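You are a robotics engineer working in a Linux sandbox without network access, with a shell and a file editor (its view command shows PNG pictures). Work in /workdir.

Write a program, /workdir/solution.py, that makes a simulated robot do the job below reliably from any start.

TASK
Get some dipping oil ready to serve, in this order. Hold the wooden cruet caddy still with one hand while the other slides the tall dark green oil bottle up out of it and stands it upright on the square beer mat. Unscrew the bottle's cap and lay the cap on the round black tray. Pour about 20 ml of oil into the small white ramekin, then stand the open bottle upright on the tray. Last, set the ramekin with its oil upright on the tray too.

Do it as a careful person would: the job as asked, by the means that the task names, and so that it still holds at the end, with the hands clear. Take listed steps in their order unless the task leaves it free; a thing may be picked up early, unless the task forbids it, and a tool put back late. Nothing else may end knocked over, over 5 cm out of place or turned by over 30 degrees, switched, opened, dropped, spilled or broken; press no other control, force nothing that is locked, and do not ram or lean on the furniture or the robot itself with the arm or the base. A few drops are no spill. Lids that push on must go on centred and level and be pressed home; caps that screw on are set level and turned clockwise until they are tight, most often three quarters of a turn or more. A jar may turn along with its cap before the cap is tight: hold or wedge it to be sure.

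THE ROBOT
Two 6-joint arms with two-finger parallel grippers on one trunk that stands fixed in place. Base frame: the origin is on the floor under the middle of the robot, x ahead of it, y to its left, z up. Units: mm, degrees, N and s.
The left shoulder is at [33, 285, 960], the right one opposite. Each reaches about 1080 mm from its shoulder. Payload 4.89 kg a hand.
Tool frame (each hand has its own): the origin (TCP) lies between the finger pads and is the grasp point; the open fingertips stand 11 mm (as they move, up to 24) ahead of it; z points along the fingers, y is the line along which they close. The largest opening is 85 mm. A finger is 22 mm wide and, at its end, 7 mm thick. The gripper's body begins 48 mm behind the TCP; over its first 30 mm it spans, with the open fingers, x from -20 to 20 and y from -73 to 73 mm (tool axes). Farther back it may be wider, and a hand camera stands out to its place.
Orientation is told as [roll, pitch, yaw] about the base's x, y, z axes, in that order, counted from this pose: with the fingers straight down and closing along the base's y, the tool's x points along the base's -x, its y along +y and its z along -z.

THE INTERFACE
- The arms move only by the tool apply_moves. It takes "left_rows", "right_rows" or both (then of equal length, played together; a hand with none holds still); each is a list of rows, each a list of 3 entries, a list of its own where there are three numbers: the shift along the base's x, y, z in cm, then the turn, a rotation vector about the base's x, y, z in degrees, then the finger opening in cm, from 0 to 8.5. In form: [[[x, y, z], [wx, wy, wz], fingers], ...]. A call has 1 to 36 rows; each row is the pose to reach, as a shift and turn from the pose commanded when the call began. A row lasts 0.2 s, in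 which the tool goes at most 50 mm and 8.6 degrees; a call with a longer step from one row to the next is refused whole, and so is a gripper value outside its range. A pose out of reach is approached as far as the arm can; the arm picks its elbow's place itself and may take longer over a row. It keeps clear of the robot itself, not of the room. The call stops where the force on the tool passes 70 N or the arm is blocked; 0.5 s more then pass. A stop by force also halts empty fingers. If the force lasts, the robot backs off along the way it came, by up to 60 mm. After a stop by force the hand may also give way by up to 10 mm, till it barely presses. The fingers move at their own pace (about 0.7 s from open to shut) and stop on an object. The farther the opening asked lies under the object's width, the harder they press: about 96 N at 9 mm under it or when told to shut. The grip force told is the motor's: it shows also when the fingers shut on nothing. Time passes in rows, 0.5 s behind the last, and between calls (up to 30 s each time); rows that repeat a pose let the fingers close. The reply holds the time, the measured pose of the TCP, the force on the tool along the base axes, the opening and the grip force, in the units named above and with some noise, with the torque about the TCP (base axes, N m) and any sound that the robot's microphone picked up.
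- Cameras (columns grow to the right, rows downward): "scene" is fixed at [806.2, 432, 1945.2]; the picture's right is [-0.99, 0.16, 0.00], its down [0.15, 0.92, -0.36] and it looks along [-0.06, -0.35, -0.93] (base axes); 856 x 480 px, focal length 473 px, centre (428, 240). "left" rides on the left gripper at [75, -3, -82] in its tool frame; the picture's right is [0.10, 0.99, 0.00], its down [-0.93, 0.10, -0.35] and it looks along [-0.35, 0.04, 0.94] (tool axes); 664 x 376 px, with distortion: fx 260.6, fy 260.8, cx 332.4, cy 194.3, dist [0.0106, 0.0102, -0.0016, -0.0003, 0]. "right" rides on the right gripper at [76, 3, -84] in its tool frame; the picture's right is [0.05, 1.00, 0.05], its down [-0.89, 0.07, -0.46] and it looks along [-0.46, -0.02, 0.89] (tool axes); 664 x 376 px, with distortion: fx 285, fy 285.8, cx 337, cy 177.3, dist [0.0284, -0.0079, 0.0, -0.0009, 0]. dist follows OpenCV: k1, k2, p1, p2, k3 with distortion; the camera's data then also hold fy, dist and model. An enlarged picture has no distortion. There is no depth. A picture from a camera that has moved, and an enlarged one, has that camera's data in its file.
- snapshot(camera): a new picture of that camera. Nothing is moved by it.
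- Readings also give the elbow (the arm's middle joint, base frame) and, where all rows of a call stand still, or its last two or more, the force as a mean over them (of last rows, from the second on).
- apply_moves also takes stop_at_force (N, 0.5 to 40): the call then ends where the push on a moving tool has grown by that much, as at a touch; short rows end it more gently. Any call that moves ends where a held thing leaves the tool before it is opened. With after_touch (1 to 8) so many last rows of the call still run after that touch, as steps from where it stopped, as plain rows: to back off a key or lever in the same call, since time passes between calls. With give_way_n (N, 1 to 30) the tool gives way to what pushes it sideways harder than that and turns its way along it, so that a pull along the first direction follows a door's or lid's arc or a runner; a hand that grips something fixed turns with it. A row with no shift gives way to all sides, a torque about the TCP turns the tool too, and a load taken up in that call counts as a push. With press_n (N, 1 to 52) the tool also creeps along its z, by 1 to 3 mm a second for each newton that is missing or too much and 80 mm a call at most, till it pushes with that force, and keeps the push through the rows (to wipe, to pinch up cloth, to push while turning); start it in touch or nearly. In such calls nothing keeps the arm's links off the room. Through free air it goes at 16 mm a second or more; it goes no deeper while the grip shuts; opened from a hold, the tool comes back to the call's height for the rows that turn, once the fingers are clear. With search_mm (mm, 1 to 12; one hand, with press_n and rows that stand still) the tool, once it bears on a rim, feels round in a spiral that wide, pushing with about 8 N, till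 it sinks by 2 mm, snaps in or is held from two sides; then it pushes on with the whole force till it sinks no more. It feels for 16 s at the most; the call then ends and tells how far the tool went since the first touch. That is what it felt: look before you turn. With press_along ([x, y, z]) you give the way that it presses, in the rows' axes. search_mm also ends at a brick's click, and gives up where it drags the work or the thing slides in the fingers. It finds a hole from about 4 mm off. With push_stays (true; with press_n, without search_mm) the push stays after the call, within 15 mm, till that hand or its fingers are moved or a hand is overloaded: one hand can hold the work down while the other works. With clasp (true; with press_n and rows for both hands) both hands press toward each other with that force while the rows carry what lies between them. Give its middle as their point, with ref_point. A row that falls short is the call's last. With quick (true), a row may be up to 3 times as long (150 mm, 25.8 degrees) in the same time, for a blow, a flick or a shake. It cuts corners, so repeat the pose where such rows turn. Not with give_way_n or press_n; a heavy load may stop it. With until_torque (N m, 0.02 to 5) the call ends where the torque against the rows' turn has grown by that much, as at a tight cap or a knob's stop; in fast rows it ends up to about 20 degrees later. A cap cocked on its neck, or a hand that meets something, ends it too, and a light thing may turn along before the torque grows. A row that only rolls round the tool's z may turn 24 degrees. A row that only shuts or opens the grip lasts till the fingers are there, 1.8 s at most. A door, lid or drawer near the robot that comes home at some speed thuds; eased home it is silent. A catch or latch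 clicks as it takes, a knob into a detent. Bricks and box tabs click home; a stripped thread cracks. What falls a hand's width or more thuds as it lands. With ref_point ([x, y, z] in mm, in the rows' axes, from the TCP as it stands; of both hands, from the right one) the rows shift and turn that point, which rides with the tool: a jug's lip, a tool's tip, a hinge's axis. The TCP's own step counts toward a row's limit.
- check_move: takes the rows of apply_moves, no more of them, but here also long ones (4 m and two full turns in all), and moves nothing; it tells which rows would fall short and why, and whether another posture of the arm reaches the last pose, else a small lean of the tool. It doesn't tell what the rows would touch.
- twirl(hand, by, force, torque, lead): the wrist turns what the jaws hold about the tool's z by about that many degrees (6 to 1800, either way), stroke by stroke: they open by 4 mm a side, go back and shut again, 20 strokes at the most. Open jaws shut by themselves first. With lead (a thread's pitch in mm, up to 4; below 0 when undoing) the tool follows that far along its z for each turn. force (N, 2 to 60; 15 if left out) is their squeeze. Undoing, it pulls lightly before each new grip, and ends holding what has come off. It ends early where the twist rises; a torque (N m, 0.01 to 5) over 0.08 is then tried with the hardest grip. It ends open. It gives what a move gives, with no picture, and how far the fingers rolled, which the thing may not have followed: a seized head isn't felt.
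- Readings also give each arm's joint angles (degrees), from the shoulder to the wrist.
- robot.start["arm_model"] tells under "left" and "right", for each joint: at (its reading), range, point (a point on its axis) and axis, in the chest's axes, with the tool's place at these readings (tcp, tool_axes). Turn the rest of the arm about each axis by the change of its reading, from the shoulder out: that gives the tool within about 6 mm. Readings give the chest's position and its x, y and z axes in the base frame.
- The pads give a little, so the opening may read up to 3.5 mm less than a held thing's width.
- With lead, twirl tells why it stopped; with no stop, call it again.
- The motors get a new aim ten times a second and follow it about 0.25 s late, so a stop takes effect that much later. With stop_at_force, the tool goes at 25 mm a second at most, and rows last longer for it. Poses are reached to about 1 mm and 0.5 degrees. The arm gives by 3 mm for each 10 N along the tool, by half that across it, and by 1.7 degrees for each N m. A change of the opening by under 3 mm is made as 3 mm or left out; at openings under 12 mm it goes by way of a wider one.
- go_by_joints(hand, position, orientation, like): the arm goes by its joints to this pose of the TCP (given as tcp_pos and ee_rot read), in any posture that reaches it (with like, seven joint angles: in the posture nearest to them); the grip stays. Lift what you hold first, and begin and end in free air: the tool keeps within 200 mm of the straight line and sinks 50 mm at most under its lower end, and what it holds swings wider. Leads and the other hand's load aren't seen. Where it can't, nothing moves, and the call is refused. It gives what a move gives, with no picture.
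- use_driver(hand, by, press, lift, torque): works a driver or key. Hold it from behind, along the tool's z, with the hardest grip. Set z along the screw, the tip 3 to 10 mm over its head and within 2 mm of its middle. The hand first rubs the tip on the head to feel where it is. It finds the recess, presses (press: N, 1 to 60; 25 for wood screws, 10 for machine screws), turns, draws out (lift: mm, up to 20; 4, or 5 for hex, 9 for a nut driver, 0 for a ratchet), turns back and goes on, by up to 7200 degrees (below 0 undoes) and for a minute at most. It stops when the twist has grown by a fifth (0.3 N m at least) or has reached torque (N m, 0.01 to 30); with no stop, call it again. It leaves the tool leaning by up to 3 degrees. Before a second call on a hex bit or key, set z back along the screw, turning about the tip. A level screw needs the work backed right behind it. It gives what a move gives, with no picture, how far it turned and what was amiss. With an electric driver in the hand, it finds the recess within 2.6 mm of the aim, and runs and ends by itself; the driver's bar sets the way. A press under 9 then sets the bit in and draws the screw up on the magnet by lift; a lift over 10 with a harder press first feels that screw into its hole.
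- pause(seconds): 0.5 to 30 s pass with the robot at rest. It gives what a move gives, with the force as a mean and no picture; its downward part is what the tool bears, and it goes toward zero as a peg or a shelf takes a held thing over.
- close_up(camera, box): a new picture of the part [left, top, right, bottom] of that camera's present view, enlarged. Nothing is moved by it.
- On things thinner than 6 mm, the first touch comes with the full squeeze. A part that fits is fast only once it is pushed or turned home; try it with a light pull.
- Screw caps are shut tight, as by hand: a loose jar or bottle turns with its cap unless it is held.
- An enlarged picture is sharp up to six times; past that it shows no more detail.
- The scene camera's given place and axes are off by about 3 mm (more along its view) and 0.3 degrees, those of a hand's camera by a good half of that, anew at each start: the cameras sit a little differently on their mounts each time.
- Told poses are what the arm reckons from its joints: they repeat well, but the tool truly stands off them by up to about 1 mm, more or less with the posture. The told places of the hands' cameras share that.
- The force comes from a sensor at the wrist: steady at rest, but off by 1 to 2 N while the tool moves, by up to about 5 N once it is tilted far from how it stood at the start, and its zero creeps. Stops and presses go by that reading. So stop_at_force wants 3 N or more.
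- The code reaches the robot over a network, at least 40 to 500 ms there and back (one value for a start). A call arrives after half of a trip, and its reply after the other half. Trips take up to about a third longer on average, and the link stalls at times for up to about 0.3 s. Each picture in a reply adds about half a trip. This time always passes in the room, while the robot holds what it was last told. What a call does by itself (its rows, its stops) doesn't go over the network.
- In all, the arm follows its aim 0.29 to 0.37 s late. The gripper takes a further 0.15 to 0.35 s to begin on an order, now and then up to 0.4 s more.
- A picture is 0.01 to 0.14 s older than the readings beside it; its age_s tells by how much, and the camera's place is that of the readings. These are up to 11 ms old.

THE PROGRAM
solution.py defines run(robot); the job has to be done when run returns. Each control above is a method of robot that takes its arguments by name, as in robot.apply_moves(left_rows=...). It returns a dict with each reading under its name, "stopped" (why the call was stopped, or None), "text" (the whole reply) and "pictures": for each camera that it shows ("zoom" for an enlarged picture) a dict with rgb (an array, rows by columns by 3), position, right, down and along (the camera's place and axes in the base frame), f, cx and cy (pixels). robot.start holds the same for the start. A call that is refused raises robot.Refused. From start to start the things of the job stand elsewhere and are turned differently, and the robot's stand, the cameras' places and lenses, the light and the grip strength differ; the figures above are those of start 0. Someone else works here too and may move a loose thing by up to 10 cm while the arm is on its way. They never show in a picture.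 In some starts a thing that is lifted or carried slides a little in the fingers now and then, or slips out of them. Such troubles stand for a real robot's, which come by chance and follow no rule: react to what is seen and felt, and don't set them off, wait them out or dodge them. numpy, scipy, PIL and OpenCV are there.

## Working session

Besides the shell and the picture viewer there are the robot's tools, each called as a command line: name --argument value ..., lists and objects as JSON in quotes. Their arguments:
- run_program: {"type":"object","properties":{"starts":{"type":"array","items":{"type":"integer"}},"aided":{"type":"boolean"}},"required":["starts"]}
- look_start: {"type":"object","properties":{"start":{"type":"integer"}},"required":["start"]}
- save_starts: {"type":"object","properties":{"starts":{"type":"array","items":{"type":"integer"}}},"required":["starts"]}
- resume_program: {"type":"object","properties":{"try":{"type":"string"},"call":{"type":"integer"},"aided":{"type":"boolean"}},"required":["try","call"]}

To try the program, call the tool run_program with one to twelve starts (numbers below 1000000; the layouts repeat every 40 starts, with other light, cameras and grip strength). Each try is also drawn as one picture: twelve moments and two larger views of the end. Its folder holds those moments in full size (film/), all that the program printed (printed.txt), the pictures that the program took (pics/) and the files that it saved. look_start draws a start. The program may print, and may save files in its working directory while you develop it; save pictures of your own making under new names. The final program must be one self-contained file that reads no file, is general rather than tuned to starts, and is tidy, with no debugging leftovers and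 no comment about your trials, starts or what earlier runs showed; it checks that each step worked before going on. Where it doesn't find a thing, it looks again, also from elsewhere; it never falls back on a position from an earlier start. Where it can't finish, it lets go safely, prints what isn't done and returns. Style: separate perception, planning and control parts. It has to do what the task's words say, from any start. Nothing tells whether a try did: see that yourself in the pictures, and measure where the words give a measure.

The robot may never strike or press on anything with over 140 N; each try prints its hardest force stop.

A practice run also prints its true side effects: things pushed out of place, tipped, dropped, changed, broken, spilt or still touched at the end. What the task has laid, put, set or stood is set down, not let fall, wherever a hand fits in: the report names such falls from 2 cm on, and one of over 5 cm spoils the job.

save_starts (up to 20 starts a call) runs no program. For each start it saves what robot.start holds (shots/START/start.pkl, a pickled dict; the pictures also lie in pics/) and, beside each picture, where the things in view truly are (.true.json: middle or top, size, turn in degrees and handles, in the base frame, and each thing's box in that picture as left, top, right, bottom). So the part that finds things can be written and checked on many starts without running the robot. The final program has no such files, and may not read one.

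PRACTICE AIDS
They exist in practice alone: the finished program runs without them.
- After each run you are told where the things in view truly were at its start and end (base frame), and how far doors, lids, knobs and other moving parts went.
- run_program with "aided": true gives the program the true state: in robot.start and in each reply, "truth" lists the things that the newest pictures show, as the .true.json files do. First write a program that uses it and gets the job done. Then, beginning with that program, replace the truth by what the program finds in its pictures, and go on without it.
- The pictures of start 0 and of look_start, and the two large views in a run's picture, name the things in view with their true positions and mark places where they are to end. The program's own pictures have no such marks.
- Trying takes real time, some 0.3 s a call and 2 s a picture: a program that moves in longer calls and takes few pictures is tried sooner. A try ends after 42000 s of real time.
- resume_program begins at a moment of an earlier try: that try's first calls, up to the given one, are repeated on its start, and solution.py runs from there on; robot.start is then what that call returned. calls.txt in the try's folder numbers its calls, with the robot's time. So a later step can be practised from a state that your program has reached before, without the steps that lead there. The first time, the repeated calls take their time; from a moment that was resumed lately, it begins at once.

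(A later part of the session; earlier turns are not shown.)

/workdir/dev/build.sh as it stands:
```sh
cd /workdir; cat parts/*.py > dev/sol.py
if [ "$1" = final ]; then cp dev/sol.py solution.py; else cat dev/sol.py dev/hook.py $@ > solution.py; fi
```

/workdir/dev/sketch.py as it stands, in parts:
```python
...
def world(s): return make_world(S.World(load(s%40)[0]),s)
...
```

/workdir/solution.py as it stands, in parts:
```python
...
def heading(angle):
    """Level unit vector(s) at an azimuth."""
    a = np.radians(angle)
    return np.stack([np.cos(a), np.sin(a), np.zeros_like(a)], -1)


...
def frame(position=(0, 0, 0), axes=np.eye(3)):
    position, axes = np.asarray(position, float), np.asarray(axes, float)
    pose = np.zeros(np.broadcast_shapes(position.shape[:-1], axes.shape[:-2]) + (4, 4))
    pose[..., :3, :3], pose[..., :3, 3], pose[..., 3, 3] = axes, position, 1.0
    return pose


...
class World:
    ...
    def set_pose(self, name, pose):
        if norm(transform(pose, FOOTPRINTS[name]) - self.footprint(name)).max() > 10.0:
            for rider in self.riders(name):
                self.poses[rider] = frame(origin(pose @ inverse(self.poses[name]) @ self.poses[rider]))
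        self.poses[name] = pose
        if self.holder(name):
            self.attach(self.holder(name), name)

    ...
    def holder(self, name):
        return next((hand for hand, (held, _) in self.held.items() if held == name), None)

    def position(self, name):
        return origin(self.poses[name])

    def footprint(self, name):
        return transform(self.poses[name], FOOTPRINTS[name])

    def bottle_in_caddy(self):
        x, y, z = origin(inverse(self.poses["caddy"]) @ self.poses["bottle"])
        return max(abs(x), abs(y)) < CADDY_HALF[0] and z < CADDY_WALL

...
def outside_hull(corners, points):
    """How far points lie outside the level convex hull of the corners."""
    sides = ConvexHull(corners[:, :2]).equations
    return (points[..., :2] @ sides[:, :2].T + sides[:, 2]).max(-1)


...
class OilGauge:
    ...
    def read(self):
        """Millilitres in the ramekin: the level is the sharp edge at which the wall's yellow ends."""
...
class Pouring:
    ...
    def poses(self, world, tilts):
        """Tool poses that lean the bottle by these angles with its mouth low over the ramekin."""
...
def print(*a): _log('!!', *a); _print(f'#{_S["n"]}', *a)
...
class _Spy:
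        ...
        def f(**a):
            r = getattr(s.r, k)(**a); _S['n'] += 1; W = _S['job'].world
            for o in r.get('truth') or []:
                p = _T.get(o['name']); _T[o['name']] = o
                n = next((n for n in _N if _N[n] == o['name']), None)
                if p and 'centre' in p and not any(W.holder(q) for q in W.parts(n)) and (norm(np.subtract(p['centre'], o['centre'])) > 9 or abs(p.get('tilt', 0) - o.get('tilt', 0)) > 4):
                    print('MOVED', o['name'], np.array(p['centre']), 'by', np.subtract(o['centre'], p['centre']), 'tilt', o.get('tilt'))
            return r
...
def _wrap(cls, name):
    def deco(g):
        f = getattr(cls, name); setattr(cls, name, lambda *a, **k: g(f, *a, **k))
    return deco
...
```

```bash
cd /workdir && cat parts/14_eyes.py parts/30_control.py
```

```text
ANYWHERE = np.diag([200.0, 200.0, 2.5]) ** 2     # the doubt about a thing of which only the height is known


def fuse(sightings):
    """The pose that best agrees with the sightings, turned like the first, and the doubt that is left."""
    weights = np.linalg.inv([sighting.doubt for sighting in sightings])
    doubt = np.linalg.inv(weights.sum(0))
    position = doubt @ sum(weight @ origin(sighting.pose) for weight, sighting in zip(weights, sightings))
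    return frame(position, sightings[0].pose[:3, :3]), doubt


def agreeing(sightings):
    """The strongest group of sightings that agree within their doubts, the best one first."""
    def agree(a, b):
        gap = origin(a.pose) - origin(b.pose)
        return gap @ np.linalg.solve(a.doubt + b.doubt, gap) < 3.2 ** 2

    groups = [[other for other in ranked(sightings) if agree(one, other)] for one in sightings if one.camera]
    return max(groups, key=lambda group: sum(sighting.merit for sighting in group), default=[])


class Eyes:
    """Takes the pictures and keeps the world's poses up to date."""

    def __init__(self, robot, world):
        self.robot, self.world = robot, world
        self.lenses = {camera: View(camera, picture) for camera, picture in robot.start["pictures"].items()}
        self.scene_error = np.zeros(3)
        self.doubts = {}
        self.old_specks = None      # what looked like a loose cap from the outset

    def corrected(self, view):
        if view.camera == "scene":
            view.pose = frame(-self.scene_error) @ view.pose
        return view

    def lens(self, camera):
        """A camera as it stands now, without a new picture."""
        view = copy(self.lenses[camera])
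        if camera in HANDS:
            view.pose = self.world.tools[camera] @ self.world.arms[camera].mount
        return self.corrected(view)

    def snapshot(self, camera):
        return self.corrected(View(camera, self.robot.snapshot(camera=camera)["pictures"][camera]))

    def close_up(self, camera, points, margin):
        lens = self.lens(camera)
        uv = lens.project(points)[0]
        margin = margin * lens.pixels_per_mm(points.mean(0))
        low = np.clip(uv.min(0) - margin, 0, lens.size - 24)
        high = np.clip(uv.max(0) + margin, low + 23, lens.size - 1)
        if np.any(high - low > 0.85 * lens.size):
            return self.snapshot(camera)
        reply = self.robot.close_up(camera=camera, box=[int(edge) for edge in (*low, *high)])
        return self.corrected(View(camera, reply["pictures"]["zoom"]))

    def screens(self, *without):
        """Balls of all that may hide a thing."""
        arms = [self.world.arm_balls(hand) + (0, 0, 0, 2.0) for hand in HANDS]
        return np.vstack(arms + [self.world.thing_balls(without) + (0, 0, 0, 1.0)])

    def look(self, camera, name, outline, pose, margin):
        view = self.close_up(camera, transform(pose, outline.points), margin)
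        return Look(view, outline, pose, self.screens(*self.world.parts(name)))

    def outline(self, name):
        if name == "bottle":
            return bottle_outline(self.world.capped, 110.0 if self.world.bottle_in_caddy() else 0.0)
        return OUTLINES[name]

    def cameras_on(self, name, least=IN_VIEW):
        """The cameras that should have a thing in view, the best one first."""
        outline, pose, worth = self.outline(name), self.world.poses[name], {}
        screens, middle = self.screens(*self.world.parts(name)), transform(pose, outline.middle[None])[0]
        for camera in HANDS if name == "bottle" else (*HANDS, "scene"):
            lens = self.lens(camera)
            points, _, _, shows = outline.seen(lens, pose)
            share = np.sum(shows & lens.shows(points, lens.nearness(screens))) / max(shows.sum(), 1)
            grazing = name in ("mat", "tray", "ramekin") and unit(lens.eye - middle)[2] < 0.22
            if share > least and lens.project(middle)[1] > 60.0 and not grazing:
                worth[camera] = share ** 2 / (600.0 + norm(lens.eye - middle))
        return sorted(worth, key=worth.get, reverse=True)

    def sighting(self, name, camera, reach):
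        """A thing as a camera sees it, where it was or else up to reach from there; None if it does not."""
        pose = self.world.poses[name]
        look = self.look(camera, name, self.outline(name), pose, reach + 15.0)
        poses, freedom = variants(name, pose)
        found = look.sight(pose[None], 16.0, freedom + "z")
        if found.merit < 0.5:
            elsewhere = look.sight(poses, reach, freedom + "z")
            if elsewhere.merit > found.merit + 0.1:
                found = elsewhere
        if name == "cap" and self.world.cap_tumbled and not found.convincing:
            found = lying_cap(self.close_up(camera, transform(pose, CAP_RADIUS * EZ[None]), 45.0), origin(pose))
        return found if found.convincing else None

    def locate(self, name, reach=115.0, wanted=2):
        """Looks for a thing near where it was; returns the sightings that placed it."""
        before = self.world.poses[name]
        memory = Sighting(before, self.doubts.get(name, ANYWHERE) + 2.0 ** 2 * np.eye(3))
        sightings, group, seen = [memory], [], []
        for camera in self.cameras_on(name):
            if len(seen) < wanted:
                sightings += filter(None, [self.sighting(name, camera, reach)])
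                group = agreeing(sightings)
                seen = [sighting for sighting in group if sighting.camera]
        if sum(sighting.merit for sighting in group) < 0.4:
            return []
        pose, self.doubts[name] = fuse(seen + [memory if len(group) > len(seen) else Sighting(before, ANYWHERE)])
        if name == "caddy" and pose[:3, 0] @ before[:3, 0] < 0:
            pose = pose @ turn(EZ, 180.0)
        self.world.set_pose(name, pose)
        return seen

    def bottle_slide(self, hand):
        """The pose to which the bottle has slid in a hand's fingers, or None if it has stayed put."""
        height, opening = origin(self.world.held[hand][1])[2], self.world.openings[hand]
        felt = np.interp(opening, (21.0, 49.0), (231.0, 177.0), right=0.0)      # below there it is thicker
        pivot, pose = max(height, felt) * EZ, self.world.poses["bottle"] @ slide(EZ, height)
        outline = self.outline("bottle").about(pivot)
        looks = [self.look(camera, "bottle", outline, pose, 70.0) for camera in self.cameras_on("bottle", 0.15)]
        if looks:
            amounts, gain = fit_slide(looks, pose, TAPER_SLIDE if 23.5 < opening < 49.0 else BODY_SLIDE)
            pose = nudge(pose, SLIDE, amounts) if gain > 16.0 else pose
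        pose = pose @ frame(-pivot)
        moved = transform(pose - self.world.poses["bottle"], np.array([0 * EZ, BOTTLE_HEIGHT * EZ]))
        return pose if norm(moved).max() > 7.0 else None

    def scan(self, view, name):
        """Places anywhere on the table where a picture may show a thing, the likeliest first."""
        middle = np.array([TABLE_X.mean(), TABLE_Y.mean(), self.world.table_z])
        poses, freedom = variants(name, frame(middle))
        if name == "tray":
            poses, freedom = np.array([nudge(poses[0], "w", [size]) for size in spread(14.0, 2.0)]), "xyw"
        outline, screens = OUTLINES[name], self.screens(*self.world.poses)
        places = search([Look(view, outline, poses[0], screens)], poses, TABLE_REACH, 6)
        fits = [Look(view, outline, pose, screens).refine(pose, freedom) for pose in places]
        others = [self.world.footprint(other) for other in self.world.poses if other != name]
        return [fit.pose for fit in ranked(fits) if all(outside_hull(other, origin(fit.pose)) > 0 for other in others)]

    def discover(self, name, views):
        """Searches whole pictures for a thing and confirms it in close-ups; returns those sightings."""
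        for view in views:
            for pose in self.scan(view, name):
                self.world.poses[name], self.doubts[name] = pose, np.diag([200.0, 200.0, 10.0]) ** 2
                group = self.locate(name, 30.0, 3)
                if sum(sighting.merit for sighting in group) > 0.55:
                    return group
        self.world.poses.pop(name, None)
        return []

    def discover_bottle(self):
        """Finds the bottle in the caddy, and turns the caddy's frame so that the bottle stands at -x."""
        world = self.world
        world.poses["bottle"], self.doubts["bottle"] = frame(world.position("caddy") + CADDY_FLOOR * EZ), ANYWHERE
        if not (self.locate("bottle", 60.0) and world.bottle_in_caddy()):
            del world.poses["bottle"]
            return False
        if (world.position("bottle") - world.position("caddy")) @ world.poses["caddy"][:3, 0] > 0:
            world.poses["caddy"] = world.poses["caddy"] @ turn(EZ, 180.0)
        return True

    def discover_cap(self, camera):
        """Searches a whole picture for a speck that was not there at first, and confirms it as the cap in close-ups."""
        world, before, view = self.world, self.world.poses["cap"], self.snapshot(camera)
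        feet = grid(TABLE_X, TABLE_Y, [world.table_z])
        free = [outside_hull(world.footprint(name), feet) > 12.0 for name in ("caddy", "ramekin", "mat")]
        free += [outside_hull(world.table, feet) < 150.0, self.old_specks.query(feet)[0] > 20.0,
                 view.shows(feet + CAP_RADIUS * EZ, view.nearness(self.screens("cap")))]
        contrast = speck_contrast(view, feet) * np.all(free, 0)
        world.cap_tumbled = True
        for _ in range(3):
            if contrast.max() > 0.4:
                foot = feet[contrast.argmax()]
                world.poses["cap"], self.doubts["cap"] = frame((*foot[:2], world.ground(foot))), ANYWHERE
                if sum(sighting.merit for sighting in self.locate("cap", 20.0)) > 0.33:
                    return True
                contrast[norm(feet - foot) < 3 * CAP_RADIUS] = 0.0
        world.poses["cap"] = before
        return False

    def level(self, groups):
        """Stands the things on the table, and takes the scene camera's error from their first sightings."""
        world, errors = self.world, []
        for name, group in groups.items():
            on_table = Sighting(frame((*world.position(name)[:2], world.table_z)), ANYWHERE * np.diag([1, 1, 0.1]))
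            world.poses[name], self.doubts[name] = fuse(group + [on_table])
            errors += [origin(one.pose) - world.position(name) for one in group
                       if one.camera == "scene" and len(group) > 1 and name != "tray"]
        self.scene_error = np.median(errors, 0) if errors else np.zeros(3)

    def discover_clutter(self, views):
        """Finds what else stands on the table: the menu, and low things along the side that it stands on."""
        world, views = self.world, [self.corrected(view) for view in views]
        cells = grid(TABLE_X, TABLE_Y, [world.table_z])
        self.old_specks = cKDTree(cells[speck_contrast(views[0], cells) > 0.3])
        menu = find_menu(views, world.table_z, self.screens())
        if menu is not None:
            menu_balls = placed(menu, SOLIDS["menu"])
            cells = world.back_corner(cells, origin(menu))
            cells = cells[~looks_bare(views[0], cells, np.vstack([self.screens(), menu_balls + (0, 0, 0, 3.0)]))]
            columns = cells + np.arange(CLUTTER_HEIGHT, 0.0, -20.0)[:, None, None] * EZ
            world.clutter = np.vstack([menu_balls, *balls_at(columns, GRAIN)])
            world.outline_work(menu_balls)


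class OilGauge:
    """Reads the oil in the ramekin from how high it stands on the wall that faces a hand's camera."""

    FLOOR, FLOOR_RADIUS, FLARE = 8.0, 36.8, 0.09
    FILM = 2.0      # depth of a puddle that does not yet cover the floor
    HEIGHTS = np.arange(3.0, 36.0, 0.2)

    def __init__(self, eyes, camera):
        self.eyes, self.camera, self.pose = eyes, camera, eyes.world.poses["ramekin"]
        self.framed = transform(self.pose, OUTLINES["ramekin"].points)

    def look(self):
        """A new look at the ramekin, which has to be still in its place."""
        view = self.eyes.close_up(self.camera, self.framed, 12.0)
        look = Look(view, OUTLINES["ramekin"], self.pose, self.eyes.screens("ramekin") + (0, 0, 0, 4.0))
        found = look.refine(self.pose, "xyz")
        if found.match < 0.75 or norm(np.cross(origin(found.pose - self.pose), view.pose[:3, 2])) > 8.0:
            raise Failure("the ramekin is not where it was")
        self.pose = found.pose
        return look

    def colours(self, look, points):
        """Log colours at points inside the ramekin, masked where something hides them."""
        view, eye = look.view, look.view.eye - origin(self.pose)
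        at_rim = points + (eye - points) * ((RAMEKIN_HEIGHT - points[..., 2:]) / (eye[2] - points[..., 2:]))
        uv = view.project(points + origin(self.pose))[0]
        hidden = (norm(at_rim[..., :2]) > 38.5) | ~view.shows(points + origin(self.pose), look.nearness)
        return [np.ma.array(channel, mask=hidden) for channel in np.moveaxis(sample(view.log_colour(blur=0.8), uv), -1, 0)]

    def volume(self, level):
        depth = level - self.FLOOR
        return np.pi * (self.FLOOR_RADIUS + self.FLARE * depth / 2) ** 2 * depth / 1000.0

    def read(self):
        """Millilitres in the ramekin: the level is the sharp edge at which the wall's yellow ends."""
        look = self.look()
        radii = self.FLOOR_RADIUS + self.FLARE * (self.HEIGHTS - self.FLOOR)
        around = heading(azimuth(origin(self.pose) - look.view.eye) + np.arange(-45.0, 45.0, 0.5))
        _, green, blue = self.colours(look, radii[:, None, None] * around + self.HEIGHTS[:, None, None] * EZ)
        white = np.ma.median((green - blue)[self.HEIGHTS > 22.0])
        yellow = (np.ma.median(green - blue, 1) - white).filled(0.0)
        level = self.HEIGHTS[np.argmin(yellow > max(0.12, 0.35 * yellow[:10].mean()))]
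        if level > self.FLOOR + 1.0:
            level = step_position(self.HEIGHTS, np.gradient(blue, axis=0).mean(1).filled(0.0), level)

        floor = grid(spread(36.0, 1.5), spread(36.0, 1.5), [self.FLOOR])
        _, green, blue = self.colours(look, floor[norm(floor[:, :2]) < self.FLOOR_RADIUS - 3.0])
        wet = np.sum((green - blue).filled(0.0) > white + 0.18) / max(green.count(), 1)
        return max(wet * self.volume(self.FLOOR + self.FILM), self.volume(level))


def step_position(places, slope, near):
    """The middle of the steepest rise near a place."""
    slope = np.convolve(slope, np.hanning(11), "same") * (np.abs(places - near) < 2.5)
    top = np.maximum(slope - 0.6 * slope.max(), 0)
    return places @ top / top.sum() if top.any() else near


# =============================================================================
# Control
# =============================================================================

MAX_ROWS, ROW_SHIFT, ROW_TURN, CALL_TURN = 36, 48.0, 8.2, 165.0
OPEN = 85.0


def eased(waypoints, step, step_angle):
    """Poses along the legs between waypoints that start and end each leg slowly."""
    poses = []
    for leg in zip(waypoints[:-1], waypoints[1:]):
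        fine, at = line(leg, step / 4, step_angle / 4), 0
        while at < len(fine) - 1:
            at += min(4, 1 + at, (len(fine) - at) // 2)
            poses.append(fine[at])
    return np.array(poses)


class Hands:
    """Moves the hands and keeps the world's picture of them up to date."""

    def __init__(self, robot, world):
        self.robot, self.world, self.reply = robot, world, robot.start
        self.fingers = {hand: OPEN for hand in HANDS}
        self.grips = {}     # hand -> grip, from its way in until it has drawn back

    def call(self, control, **arguments):
        self.reply = getattr(self.robot, control)(**arguments)
        self.world.update(self.reply)
        for hand, (name, _) in list(self.world.held.items()):
            if self.world.openings[hand] < max(0.35 * self.grips[hand].width, self.fingers[hand] + 1.0):
                self.world.let_go(hand)
                self.world.dropped.add(name)
                raise Failure(f"the {name} slipped out of the {hand} hand")
        return self.reply["stopped"]

    def play(self, hand, poses, **options):
        """Sends a hand through poses, one to a row; returns why it stopped early, if it did."""
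        poses = line([self.world.tools[hand], *poses], ROW_SHIFT, ROW_TURN)[1:]
        while len(poses):
            here = self.world.tools[hand]
            count = np.argmax(np.r_[norm(turn_between(here, poses[:MAX_ROWS])) > CALL_TURN, True])
            part, poses = poses[:count], poses[count:]
            rows = [[(shift / 10).tolist(), spin.tolist(), self.fingers[hand] / 10]
                    for shift, spin in zip(origin(part) - origin(here), turn_between(here, part))]
            stopped = self.call("apply_moves", **{hand + "_rows": rows}, **options)
            if stopped and "blocked" in stopped:
                self.world.note_obstacle(hand, np.array([here, *part]))
                raise Failure(f"the {hand} arm is blocked")
            if stopped:
                return stopped
        return None

    def follow(self, hand, poses, **options):
        stopped = self.play(hand, poses, **options)
        here = self.world.tools[hand]
        if norm(origin(here) - origin(poses[-1])) > 6.0 or norm(turn_between(here, poses[-1])) > 3.5:
            raise Failure(f"the {hand} hand did not arrive ({stopped or 'it fell short'})")

    def trace(self, hand, path, step=10.0, rest=0, **options):
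        """Follows a path closely, from where the hand is, and rests at its end for some rows."""
        fine = line([self.world.tools[hand], *path], step / 8, 0.5)
        self.follow(hand, [*fine[::-8][::-1], *[fine[-1]] * rest], **options)

    def way_to(self, hand, goal, gear):
        space = Space(self.world, hand, others=self.world.arm_balls(OTHER[hand]))
        return Router(space, self.world.tools[hand], goal, gear).find()

    def travel(self, hand, goal, opening):
        """Takes a free hand to a pose by a clear way, and its fingers to an opening."""
        self.fingers[hand] = min(opening, self.fingers[hand])
        gear = np.vstack([gripper_balls(opening), gripper_balls(self.fingers[hand])])
        self.follow(hand, eased(self.way_to(hand, goal, gear), 44.0, 7.5))
        if opening > self.fingers[hand]:
            self.set_fingers(hand, opening)

    def carry(self, hand, goal, leg):
        """Takes a load to a pose by a clear way, pausing after each leg of up to this length."""
        for pose in line(self.way_to(hand, goal, self.world.gear(hand)), leg, leg / 3)[1:]:
            self.follow(hand, eased([self.world.tools[hand], pose], 32.0, 6.0))
            yield

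    def set_fingers(self, hand, opening):
        self.fingers[hand] = opening
        self.play(hand, [self.world.tools[hand]] * 2)

    def reach_in(self, stance, force):
        self.grips[stance.hand] = stance.grip
        self.trace(stance.hand, stance.way_in[::6], 5.0, stop_at_force=force)

    def close(self, hand):
        grip = self.grips[hand]
        self.set_fingers(hand, 0.0)
        if not -4.5 < self.world.openings[hand] - grip.width < 4.0:
            raise Failure(f"the {hand} hand missed the {grip.thing}")
        self.hold(hand)

    def hold(self, hand):
        self.world.held[hand] = self.grips[hand].thing, self.grips[hand].pose
        self.world.dropped.discard(self.grips[hand].thing)
        self.world.update(self.reply)

    def note_slide(self, hand, pose):
        self.grips[hand] = replace(self.grips[hand], pose=inverse(pose) @ self.world.tools[hand])
        self.hold(hand)

    def lower(self, hand, drop):
        """Lowers a load that is expected to land after drop until it is felt to; returns how much sooner it did."""
        name, floor, last = self.grips[hand].thing, origin(self.world.tools[hand])[2] - drop, np.inf
        for _ in range(4):
            left = origin(self.world.tools[hand])[2] - floor
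            heights = np.r_[np.arange(left - 4.0, 8.0, -4.0), np.arange(min(left - 1.5, 8.0), -32.0, -1.5)]
            if not self.play(hand, slide(EZ, heights - left) @ self.world.tools[hand], stop_at_force=4.0):
                break
            left = origin(self.world.tools[hand])[2] - floor
            if left < 6.0 or last - left < 2.0:
                self.note_slide(hand, slide(EZ, -left) @ self.world.poses[name])
                return left
            last = left
        raise Failure(f"the {name} did not land")

    def release(self, hand):
        """Opens the fingers and draws the hand straight back."""
        grip = self.grips.pop(hand)
        self.world.let_go(hand)
        self.set_fingers(hand, grip.opening)
        self.trace(hand, [self.world.tools[hand] @ slide(EZ, -grip.reach)], 14.0)

    def unscrew(self, hand):
        """Turns the cap between the fingers until it comes off; tells whether it did."""
        for _ in range(3):
            self.call("twirl", hand=hand, by=-900.0, force=30.0, torque=2.5, lead=-3.0)
            holding = self.world.openings[hand] < CAP_GRIP.width + 1.5
            self.fingers[hand] = CAP_GRIP.width + (-5.0 if holding else 8.0)
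            if holding:
                return self.world.openings[hand] > CAP_GRIP.width - 4.5
        return False
```

```bash
cd /workdir && cat > dev/moved.py <<'EOF'

_M = {'done': set()}
def _falsify(job, name, tag):
    W = job.world
    if (name, tag) in _M['done'] or W.holder(name): return
    _M['done'].add((name, tag))
    rng = _M.setdefault('rng', np.random.default_rng(int(abs(job.robot.start['left_tcp_pos'][0] * 10))))
    if rng.random() < 0.25: return
    riders = W.riders(name) + (['mat'] if name == 'bottle' else [])
    others = [n for n in W.poses if n not in (name, 'cap', *riders) and not (W.holder(n) and n != 'caddy')]
    for _ in range(200):
        shift = heading(np.array(rng.uniform(0, 360))) * rng.uniform(55, 100)
        foot = np.vstack([W.footprint(name), W.position(name)]) + shift
        if all(outside_hull(W.footprint(n), foot).min() > 15 and outside_hull(foot, W.footprint(n)).min() > 15 for n in others) and outside_hull(W.table, foot).max() < 10 and (not len(W.clutter) or cdist(W.clutter[:, :2], foot[:, :2]).min() > 25):
            W.set_pose(name, frame(shift) @ W.poses[name]); print('FALSIFIED', name, tag, shift); return
@_wrap(Job, 'take')
def _(f, self, name, plan):
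    if not (name == 'bottle' and self.world.bottle_in_caddy()) and self.caddy_home is None: _falsify(self, name, 'take')
    return f(self, name, plan)
@_wrap(Job, 'put')
def _(f, self, hand, plan, support=None):
    if support: _falsify(self, support, self.hands.grips[hand].thing)
    return f(self, hand, plan, support)
@_wrap(Job, 'find')
def _(f, self, name):
    f(self, name)
    if name == 'ramekin' and traceback.extract_stack()[-3].name == 'pour_oil': _falsify(self, name, 'pour')
EOF
sh dev/build.sh dev/moved.py && python -c "import ast;ast.parse(open('solution.py').read())" && echo ok
```

```text
ok
```

```bash
cd /workdir && sed -n 1,330p parts/20_plan.py
```

```text
# =============================================================================
# Planning
# =============================================================================

FAR = 45.0                  # clearances are not told apart beyond this
LEAST_CLEARANCE, ROUTE_CLEARANCE, ARM_GAP, LINK_PADDING = 2.0, 22.0, 16.0, 6.0
ROOM_START = 350.0          # from here on ahead, the arms keep between the sides of the work
MAX_OVERREACH = 90.0        # or, where they have to, go this far past them
MAX_JOINT_STEP = 30.0
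MAX_STRETCH = 1060.0        # from the foot of an arm to a thing on the table
LIFT = 36.0
ROW_TIME = 0.2


def joint_steps(angles):
    return np.abs(np.diff(angles, axis=-2, prepend=angles[..., :1, :])).max(-1)


class Space:
    """The room as one arm has to move in it; others are the balls of the other arm."""

    def __init__(self, world, hand, without=(), others=None):
        if others is None:
            others = world.arm_balls(OTHER[hand]) if OTHER[hand] in world.held else NO_BALLS
        load = world.held.get(hand, ())[:1]
        balls = np.vstack([world.thing_balls((*without, *load)), world.clutter, others + (0, 0, 0, ARM_GAP)])
        fine = balls[:, 3] <= GRAIN
        self.fine, self.coarse = cKDTree(balls[fine, :3]), balls[~fine]
        self.world, self.hand, self.arm = world, hand, world.arms[hand]

    def distance(self, balls):
        """The gap between each of the balls and the nearest obstacle on the table."""
        points, radii = balls[..., :3].reshape(-1, 3), balls[..., 3].ravel()
        gaps = self.fine.query(points, distance_upper_bound=FAR + 55.0)[0] - GRAIN
        for first in range(0, len(points) if len(self.coarse) else 0, 4000):
            part = slice(first, first + 4000)
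            gaps[part] = np.minimum(gaps[part], (cdist(points[part], self.coarse[:, :3]) - self.coarse[:, 3]).min(1))
        return np.minimum(gaps - radii, FAR).reshape(balls.shape[:-1])

    def sweep(self, poses, gear):
        """The balls of the arm and its gear at tool poses."""
        return np.concatenate([self.arm.posture(poses)[1] + (0, 0, 0, LINK_PADDING), placed(poses, gear)], -2)

    def clearance(self, poses, gear):
        """The least gap to the table and the things at tool poses, and how far the arm is past the work's sides."""
        balls, (low, high) = self.sweep(poses, gear), self.world.sides
        x, y, z, radius = np.moveaxis(balls, -1, 0)
        gaps = np.minimum(self.distance(balls), np.maximum(z - self.world.table_z - 3.0, ROOM_START - x) - radius)
        return gaps.min(-1), (np.minimum(np.maximum(low - y, y - high), x - ROOM_START) + radius).max(-1, initial=0.0)

    def leeway(self, paths):
        """The least leeway of the joints along paths (..., N, 4, 4); below zero where they jump."""
        angles = self.arm.posture(paths)[0]
        return np.where(joint_steps(angles) < MAX_JOINT_STEP, self.arm.leeway(angles), -1.0).min(-1)

    def rate(self, paths, gear, merits=0.0):
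        """Adds to the merits of paths (K, N, 4, 4) for room and ease; -inf if they cannot be followed."""
        leeway = self.leeway(paths)
        merits = np.where(leeway > 0, merits + np.interp(leeway, (0, 12, 45), (0, 9, 15)), -np.inf)
        alive = np.isfinite(merits)
        if alive.any():
            room, overreach = self.clearance(paths[alive], gear)
            merits[alive] += np.interp(room.min(-1), (LEAST_CLEARANCE, 12, FAR), (4, 24, 36), left=-np.inf)
            merits[alive] -= np.interp(overreach.max(-1), (0, MAX_OVERREACH), (0, 30), right=np.inf)
        for hand, position in self.world.dead_ends:
            merits -= (hand == self.hand) * np.interp(norm(origin(paths) - position).min(-1), (0, 250), (50, 0))
        return merits


class Router:
    """Finds a clear way between two tool poses; a load never leans more than it does at the ends."""

    def __init__(self, space, start, goal, gear):
        self.space, self.ends, self.gear = space, np.array([start, goal]), gear
        room, overreach = space.clearance(self.ends, gear)
        if room[1] < -ARM_GAP / 2 or space.leeway(goal[None]) < 0:
            raise Failure(f"the {space.hand} hand has no room at its goal")
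        self.end_room, self.overreach = room - 2.5, overreach.max() + 1.0
        self.end_leeway = min(space.leeway(self.ends[:, None]).min() - 1.0, 0.0)
        self.chance = np.random.default_rng(len(space.world.dead_ends))

    def advance(self, a, b):
        """The poses of the straight way from a to b as far as it is clear, and whether all of it is."""
        path = line([a, b], 12.0, 3.5)
        angles = self.space.arm.posture(path)[0]
        good = (self.space.arm.leeway(angles) > self.end_leeway) & (joint_steps(angles) < MAX_JOINT_STEP)
        apart = norm(origin(path)[:, None] - origin(self.ends))
        needed = np.minimum((self.end_room + 0.12 * apart).min(-1), ROUTE_CLEARANCE)
        for first in range(0, len(path), 12):
            part = slice(first, first + 12)
            room, overreach = self.space.clearance(path[part], self.gear)
            good[part] &= (room >= needed[part]) & (overreach < self.overreach)
            if not good[part].all():
                return path[:max(good.argmin() - 1, 1)], False
        return path, True

    def grow(self, tree, target):
        """Extends a tree, a list of (pose, parent), toward a pose; returns the new branch and whether it got there."""
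        marks = np.array([0 * EZ, -200.0 * EZ, 100.0 * EX])
        gaps = norm(transform(np.array([pose for pose, _ in tree]), marks) - transform(target, marks)).sum(-1)
        node = tree[gaps.argmin()]
        path, arrived = self.advance(node[0], target)
        if len(path) > 1:
            node = (path[-1], node)
            tree.append(node)
        branch = []
        while node:
            branch.append(node[0])
            node = node[1]
        return branch, arrived

    def straighten(self, way):
        for _ in range(3):
            fine, way = line(way[::-1], 50.0, 15.0), [way[-1]]
            while len(fine) > 1:
                reached = next((i for i in range(len(fine) - 1, 1, -1) if self.advance(fine[0], fine[i])[1]), 1)
                way, fine = way + [fine[reached]], fine[reached:]
        return np.array(way[::-1])

    def find(self):
        """Waypoints: straight, in a low hop, or from random trees that grow from both ends, ever wider and higher."""
        start, goal = self.ends
        for way in [self.ends] + [[start, *slide(EZ, hop) @ self.ends, goal] for hop in (14.0, 38.0)]:
            if all(self.advance(*leg)[1] for leg in zip(way[:-1], way[1:])):
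                return way
        climb = 0.5 if self.space.hand in self.space.world.held else 2.0
        trees = [[(end, None)] for end in self.ends]
        for count in range(1500):
            self.overreach = max(self.overreach, np.interp(count, (100, 700), (0, MAX_OVERREACH)))
            scatter, height = min(70.0 + 0.5 * count, 200.0), min(40.0 + climb * count, 480.0)
            via = blend(*self.ends, self.chance.uniform(-0.25, 1.25, 1).clip(0, 1))[0]
            shift = (*self.chance.normal(0, scatter, 2) * self.chance.uniform(0.1, 1.2), self.chance.uniform(0, height))
            spin = self.chance.normal(0, scatter / 7 if count % 5 else scatter / 2)
            via = frame(origin(via) + shift, (turn(EZ, spin) @ via)[:3, :3])
            first, _ = self.grow(trees[count % 2], via)
            second, joined = self.grow(trees[1 - count % 2], first[0])
            if joined:
                way = first[::-1] + second[1:]
                return self.straighten(way[::-1] if count % 2 else way)
        self.space.world.dead_ends.append((self.space.hand, origin(goal)))
        raise Failure(f"the {self.space.hand} hand finds no clear way")


@dataclass
class Grip:
    """A way to hold a thing: the tool's pose in the thing's frame, and the fingers open and shut."""
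    thing: str
    pose: np.ndarray
    opening: float
    width: float
    reach: float = 65.0     # length of the straight way in

    @property
    def firm(self):
        """False for a grip on the bottle's body that has slid up toward its shoulder."""
        return self.width < 50.0 or origin(self.pose)[2] < 136.0

    @property
    def gear(self):
        return np.vstack([gripper_balls(self.width), placed(inverse(self.pose), SOLIDS[self.thing])])


def pinch(point, yaw, pitch, depth):
    """The tool pose that has a point between its pads, depth ahead of the TCP."""
    return frame(point) @ tool_axes(yaw, pitch) @ slide(EZ, -depth)


NECK_GRIPS = [Grip("bottle", pinch(height * EZ, 0, pitch, 8), 46.0, 22.0)
              for height, pitch in product((238, 255, 270), (20, 30))]
BODY_GRIPS = [Grip("bottle", pinch(120 * EZ, 0, 25, 3), 85.0, 54.0, 75.0)]
RIM_GRIPS = [Grip("ramekin", pinch((0, 42.0 * side, RAMEKIN_HEIGHT - 10), 0, pitch, 14), 32.0, 8.0, 50.0)
             for side, pitch in product((1, -1), (44, 55, 72))]
CAP_GRIP = Grip("cap", pinch(CAP_HEIGHT * EZ, 0, 90, 4), 54.0, 28.0, 50.0)
CAP_GRIPS = [Grip("cap", pinch(16 * EZ, 0, pitch, depth), 54.0, 28.0, 50.0) for pitch, depth in ((90, 16), (55, 19))]
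LEANING_CAP_GRIP = replace(CAP_GRIP, pose=pinch(16 * EZ, 0, 62, 15))      # the cap then rights itself when let go
STEEP_NECK_GRIP = replace(NECK_GRIPS[2], pose=pinch(252 * EZ, 0, 50, 8))
GRIPS = {"bottle": BODY_GRIPS + NECK_GRIPS[2:4] + [STEEP_NECK_GRIP], "ramekin": RIM_GRIPS, "cap": CAP_GRIPS}
POST_GRIPS = [Grip("caddy", pinch((0, 80.0 * side, height), yaw, pitch, 13), 34.0, 2 * ROD_RADIUS, 55.0)
              for side, height, pitch, yaw in product((1, -1), (125, 170, 220), (20, 38), range(0, 360, 10))]
WALL_GRIPS = [Grip("caddy", pinch(point, azimuth(way * along), pitch, 15), 27.0, CADDY_BOARD, 45.0)
              for point, along in zip(*resample(rectangle(*(CADDY_HALF - CADDY_BOARD / 2), CADDY_WALL - 7), 22.0))
              for way, pitch in product((1, -1), (36, 48, 65))]


@dataclass
class Stance:
    """How a hand takes a thing or sets it down: the path begins at the grip and lifts the thing clear."""
    merit: float
    hand: str
    grip: Grip
    path: np.ndarray

    @property
    def way_in(self):
        return way_in(self.path[0], self.grip.reach)

    @property
    def place(self):
        return self.path[0] @ inverse(self.grip.pose)

    @property
    def destination(self):
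        return self.path[-1] @ inverse(self.grip.pose)

    def moved(self, change):
        return replace(self, path=change @ self.path)

    def sweep(self, space):
        return np.vstack([*space.sweep(self.way_in[::2], gripper_balls(self.grip.opening)),
                          *space.sweep(line(self.path, 30.0, 8.0), self.grip.gear)])


def way_in(poses, reach):
    return poses[..., None, :, :] @ slide(EZ, np.linspace(-reach, 0.0, 7))


def best(options, wanted):
    """The option with the highest merit."""
    choice = max(options, key=lambda option: option.merit, default=None)
    if choice is None:
        raise Failure("no way was found to " + wanted)
    return choice


def ranked(options):
    return sorted(options, key=lambda option: -option.merit)


def stances(space, grip, positions, step=10.0):
    """All ways to hold a round thing that stands upright at one of the positions."""
    poses = (frame(np.reshape(positions, (-1, 1, 3))) @ turn(EZ, np.arange(-150.0, 150.1, step)) @ grip.pose)
    poses = poses.reshape(-1, 4, 4)
    poses = poses[space.leeway(poses[:, None]) > 0]
    lifts = slide(EZ, (0.0, LIFT)) @ poses[:, None]
    merits = space.rate(lifts[:, 1:], grip.gear, space.rate(way_in(poses, grip.reach)[:, ::2], gripper_balls(grip.opening)))
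    return [Stance(merit / 2, space.hand, grip, lift) for merit, lift in zip(merits, lifts) if np.isfinite(merit)]


def favour_direct(space, start, ends):
    """The stances, with less merit for those that the load cannot be carried straight to."""
    paths = np.array([blend(start, end.path[-1], np.linspace(0.1, 0.9, 9)) for end in ends])
    blocked = np.isinf(space.rate(paths, ends[0].grip.gear + (0, 0, 0, 16.0))) if ends else []
    return [replace(end, merit=end.merit - 10.0 * detour) for end, detour in zip(ends, blocked)]


def carrying(world, hand, grips, positions):
    """Ways to take a thing from where it is with a grip that can also set it down at one of the positions."""
    name = grips[0].thing
    space, options = Space(world, hand, [name]), []
    for grip in grips:
        takes = ranked(stances(space, grip, world.position(name), 5.0))
        if name == "cap" and world.cap_tumbled:
            askew = [abs(take.path[0][:3, 1] @ world.poses["cap"][:3, 0]) for take in takes]
            takes = [replace(take, merit=take.merit - 100.0 * sine) for take, sine in zip(takes, askew)]
        ends = favour_direct(space, takes[0].path[-1], stances(space, grip, positions, 20.0)) if takes else []
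        if ends:
            end = max(stance.merit for stance in ends)
            options += [replace(take, merit=min(take.merit, end) + 0.2 * take.merit) for take in takes]
    return options


def extractions(world, hand):
    """Ways to draw the bottle out of the caddy: straight up, or leaning to pass under the handle."""
    space, foot = Space(world, hand, ["bottle"]), world.position("bottle")
    through = world.poses["caddy"][:3, 0]
    yaws, options = np.arange(-120.0, 120.1, 5.0), []
    for grip in NECK_GRIPS:
        ends = mat_stances(space, grip)
        safety = 0.1 * (origin(grip.pose)[2] - 255.0)      # the collar ends a slide
        poses = upright(foot, yaws) @ grip.pose
        merits = space.rate(way_in(poses, grip.reach), gripper_balls(grip.opening))
        alive = np.isfinite(merits) & bool(ends)
        free_part = SOLIDS["bottle"][SOLIDS["bottle"][:, 2] > 130.0]
        gear = np.vstack([gripper_balls(grip.width), placed(inverse(grip.pose), free_part)])
        for lean, away in ((0, -heading(yaws[alive])), (0, -through), (13, through), (18, through)):
            tip = frame(foot + 8.0 * EZ) @ turn(np.cross(EZ, through), lean) @ frame(-foot)
            rise = line([np.eye(4), tip, slide(EZ, 98.0) @ tip]) @ poses[alive, None]
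            leave = frame(np.linspace(10.0, 90.0, 9)[:, None] * away[..., None, :]) @ rise[:, -1:]
            rated = space.rate(leave, grip.gear, space.rate(rise, gear, merits[alive]))
            options += [Stance((merit + max(end.merit for end in ends)) / 4 + safety - 0.3 * lean, hand, grip, path)
                        for merit, path in zip(rated, np.concatenate([rise, leave], 1)) if np.isfinite(merit)]
    return options


def hold_merits(world, hand, grips, others=NO_BALLS, merits=0.0):
    """Adds to the merits of grips of one kind on the caddy; others are the balls of the other arm."""
    poses, alone = world.poses["caddy"] @ np.array([grip.pose for grip in grips]), Space(world, hand, others=NO_BALLS)
    merits = alone.rate(way_in(poses, grips[0].reach)[:, ::2], gripper_balls(grips[0].opening), 2 * merits)
    return Space(world, hand, ["caddy"], others).rate(poses[:, None], gripper_balls(grips[0].width), merits) / 2


def caddy_holds(world, hand, grips, others):
    return [Stance(merit, hand, grip, world.poses["caddy"] @ grip.pose[None])
            for merit, grip in zip(hold_merits(world, hand, grips, others), grips) if np.isfinite(merit)]


def steadying_holds(world):
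    """The holds on the caddy that leave the other hand a way to bring the bottle to the mat."""
    options = []
    for hand in HANDS:
        space, tried = Space(world, hand, ["bottle"]), []
        for take in ranked(extractions(world, hand)):
            wrist = origin(take.path[0] @ slide(EZ, -200.0))
            if len(tried) < 4 and all(norm(wrist - other) > 45.0 for other in tried):
                tried.append(wrist)
                end = best(mat_stances(space, take.grip), "reach the mat")
                sweep = np.vstack([take.sweep(space), end.sweep(space)])
                options += [replace(hold, merit=(hold.merit + 3 * take.merit) / 4 - 4.0 * (hand == tray_hand(world)))
                            for hold in caddy_holds(world, OTHER[hand], POST_GRIPS, sweep)
                            or caddy_holds(world, OTHER[hand], WALL_GRIPS, sweep)]
    return options


def caddy_slides(world, goal, gap=14.0):
    """Ways to slide the caddy to a pose, held by its wall, that keep a gap from the other things."""
    track = blend(world.poses["caddy"], goal, np.linspace(0.0, 1.0, 7))
    border = transform(track, resample(FOOTPRINTS["caddy"], 8.0)[0])
    gaps = np.min([outside_hull(world.footprint(name), border) for name in ("mat", "tray", "ramekin")]
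                  + [cKDTree(world.clutter[:, :2]).query(border[..., :2])[0]], (0, 2))
    if gaps.min() < min(gaps[0] - 1.0, gap) or outside_hull(world.table, origin(goal)) > -45.0:
        return []
    options = []
    for hand in HANDS:
        paths = track @ np.array([grip.pose for grip in WALL_GRIPS])[:, None]
        merits = np.where(Space(world, hand).leeway(paths) > 0, 0.0, -np.inf)
        for pose in track:
            merits = hold_merits(world.imagine("caddy", pose), hand, WALL_GRIPS, merits=merits)
        options += [Stance(merit, hand, grip, path)
                    for merit, grip, path in zip(merits, WALL_GRIPS, paths) if np.isfinite(merit)]
    return options
```

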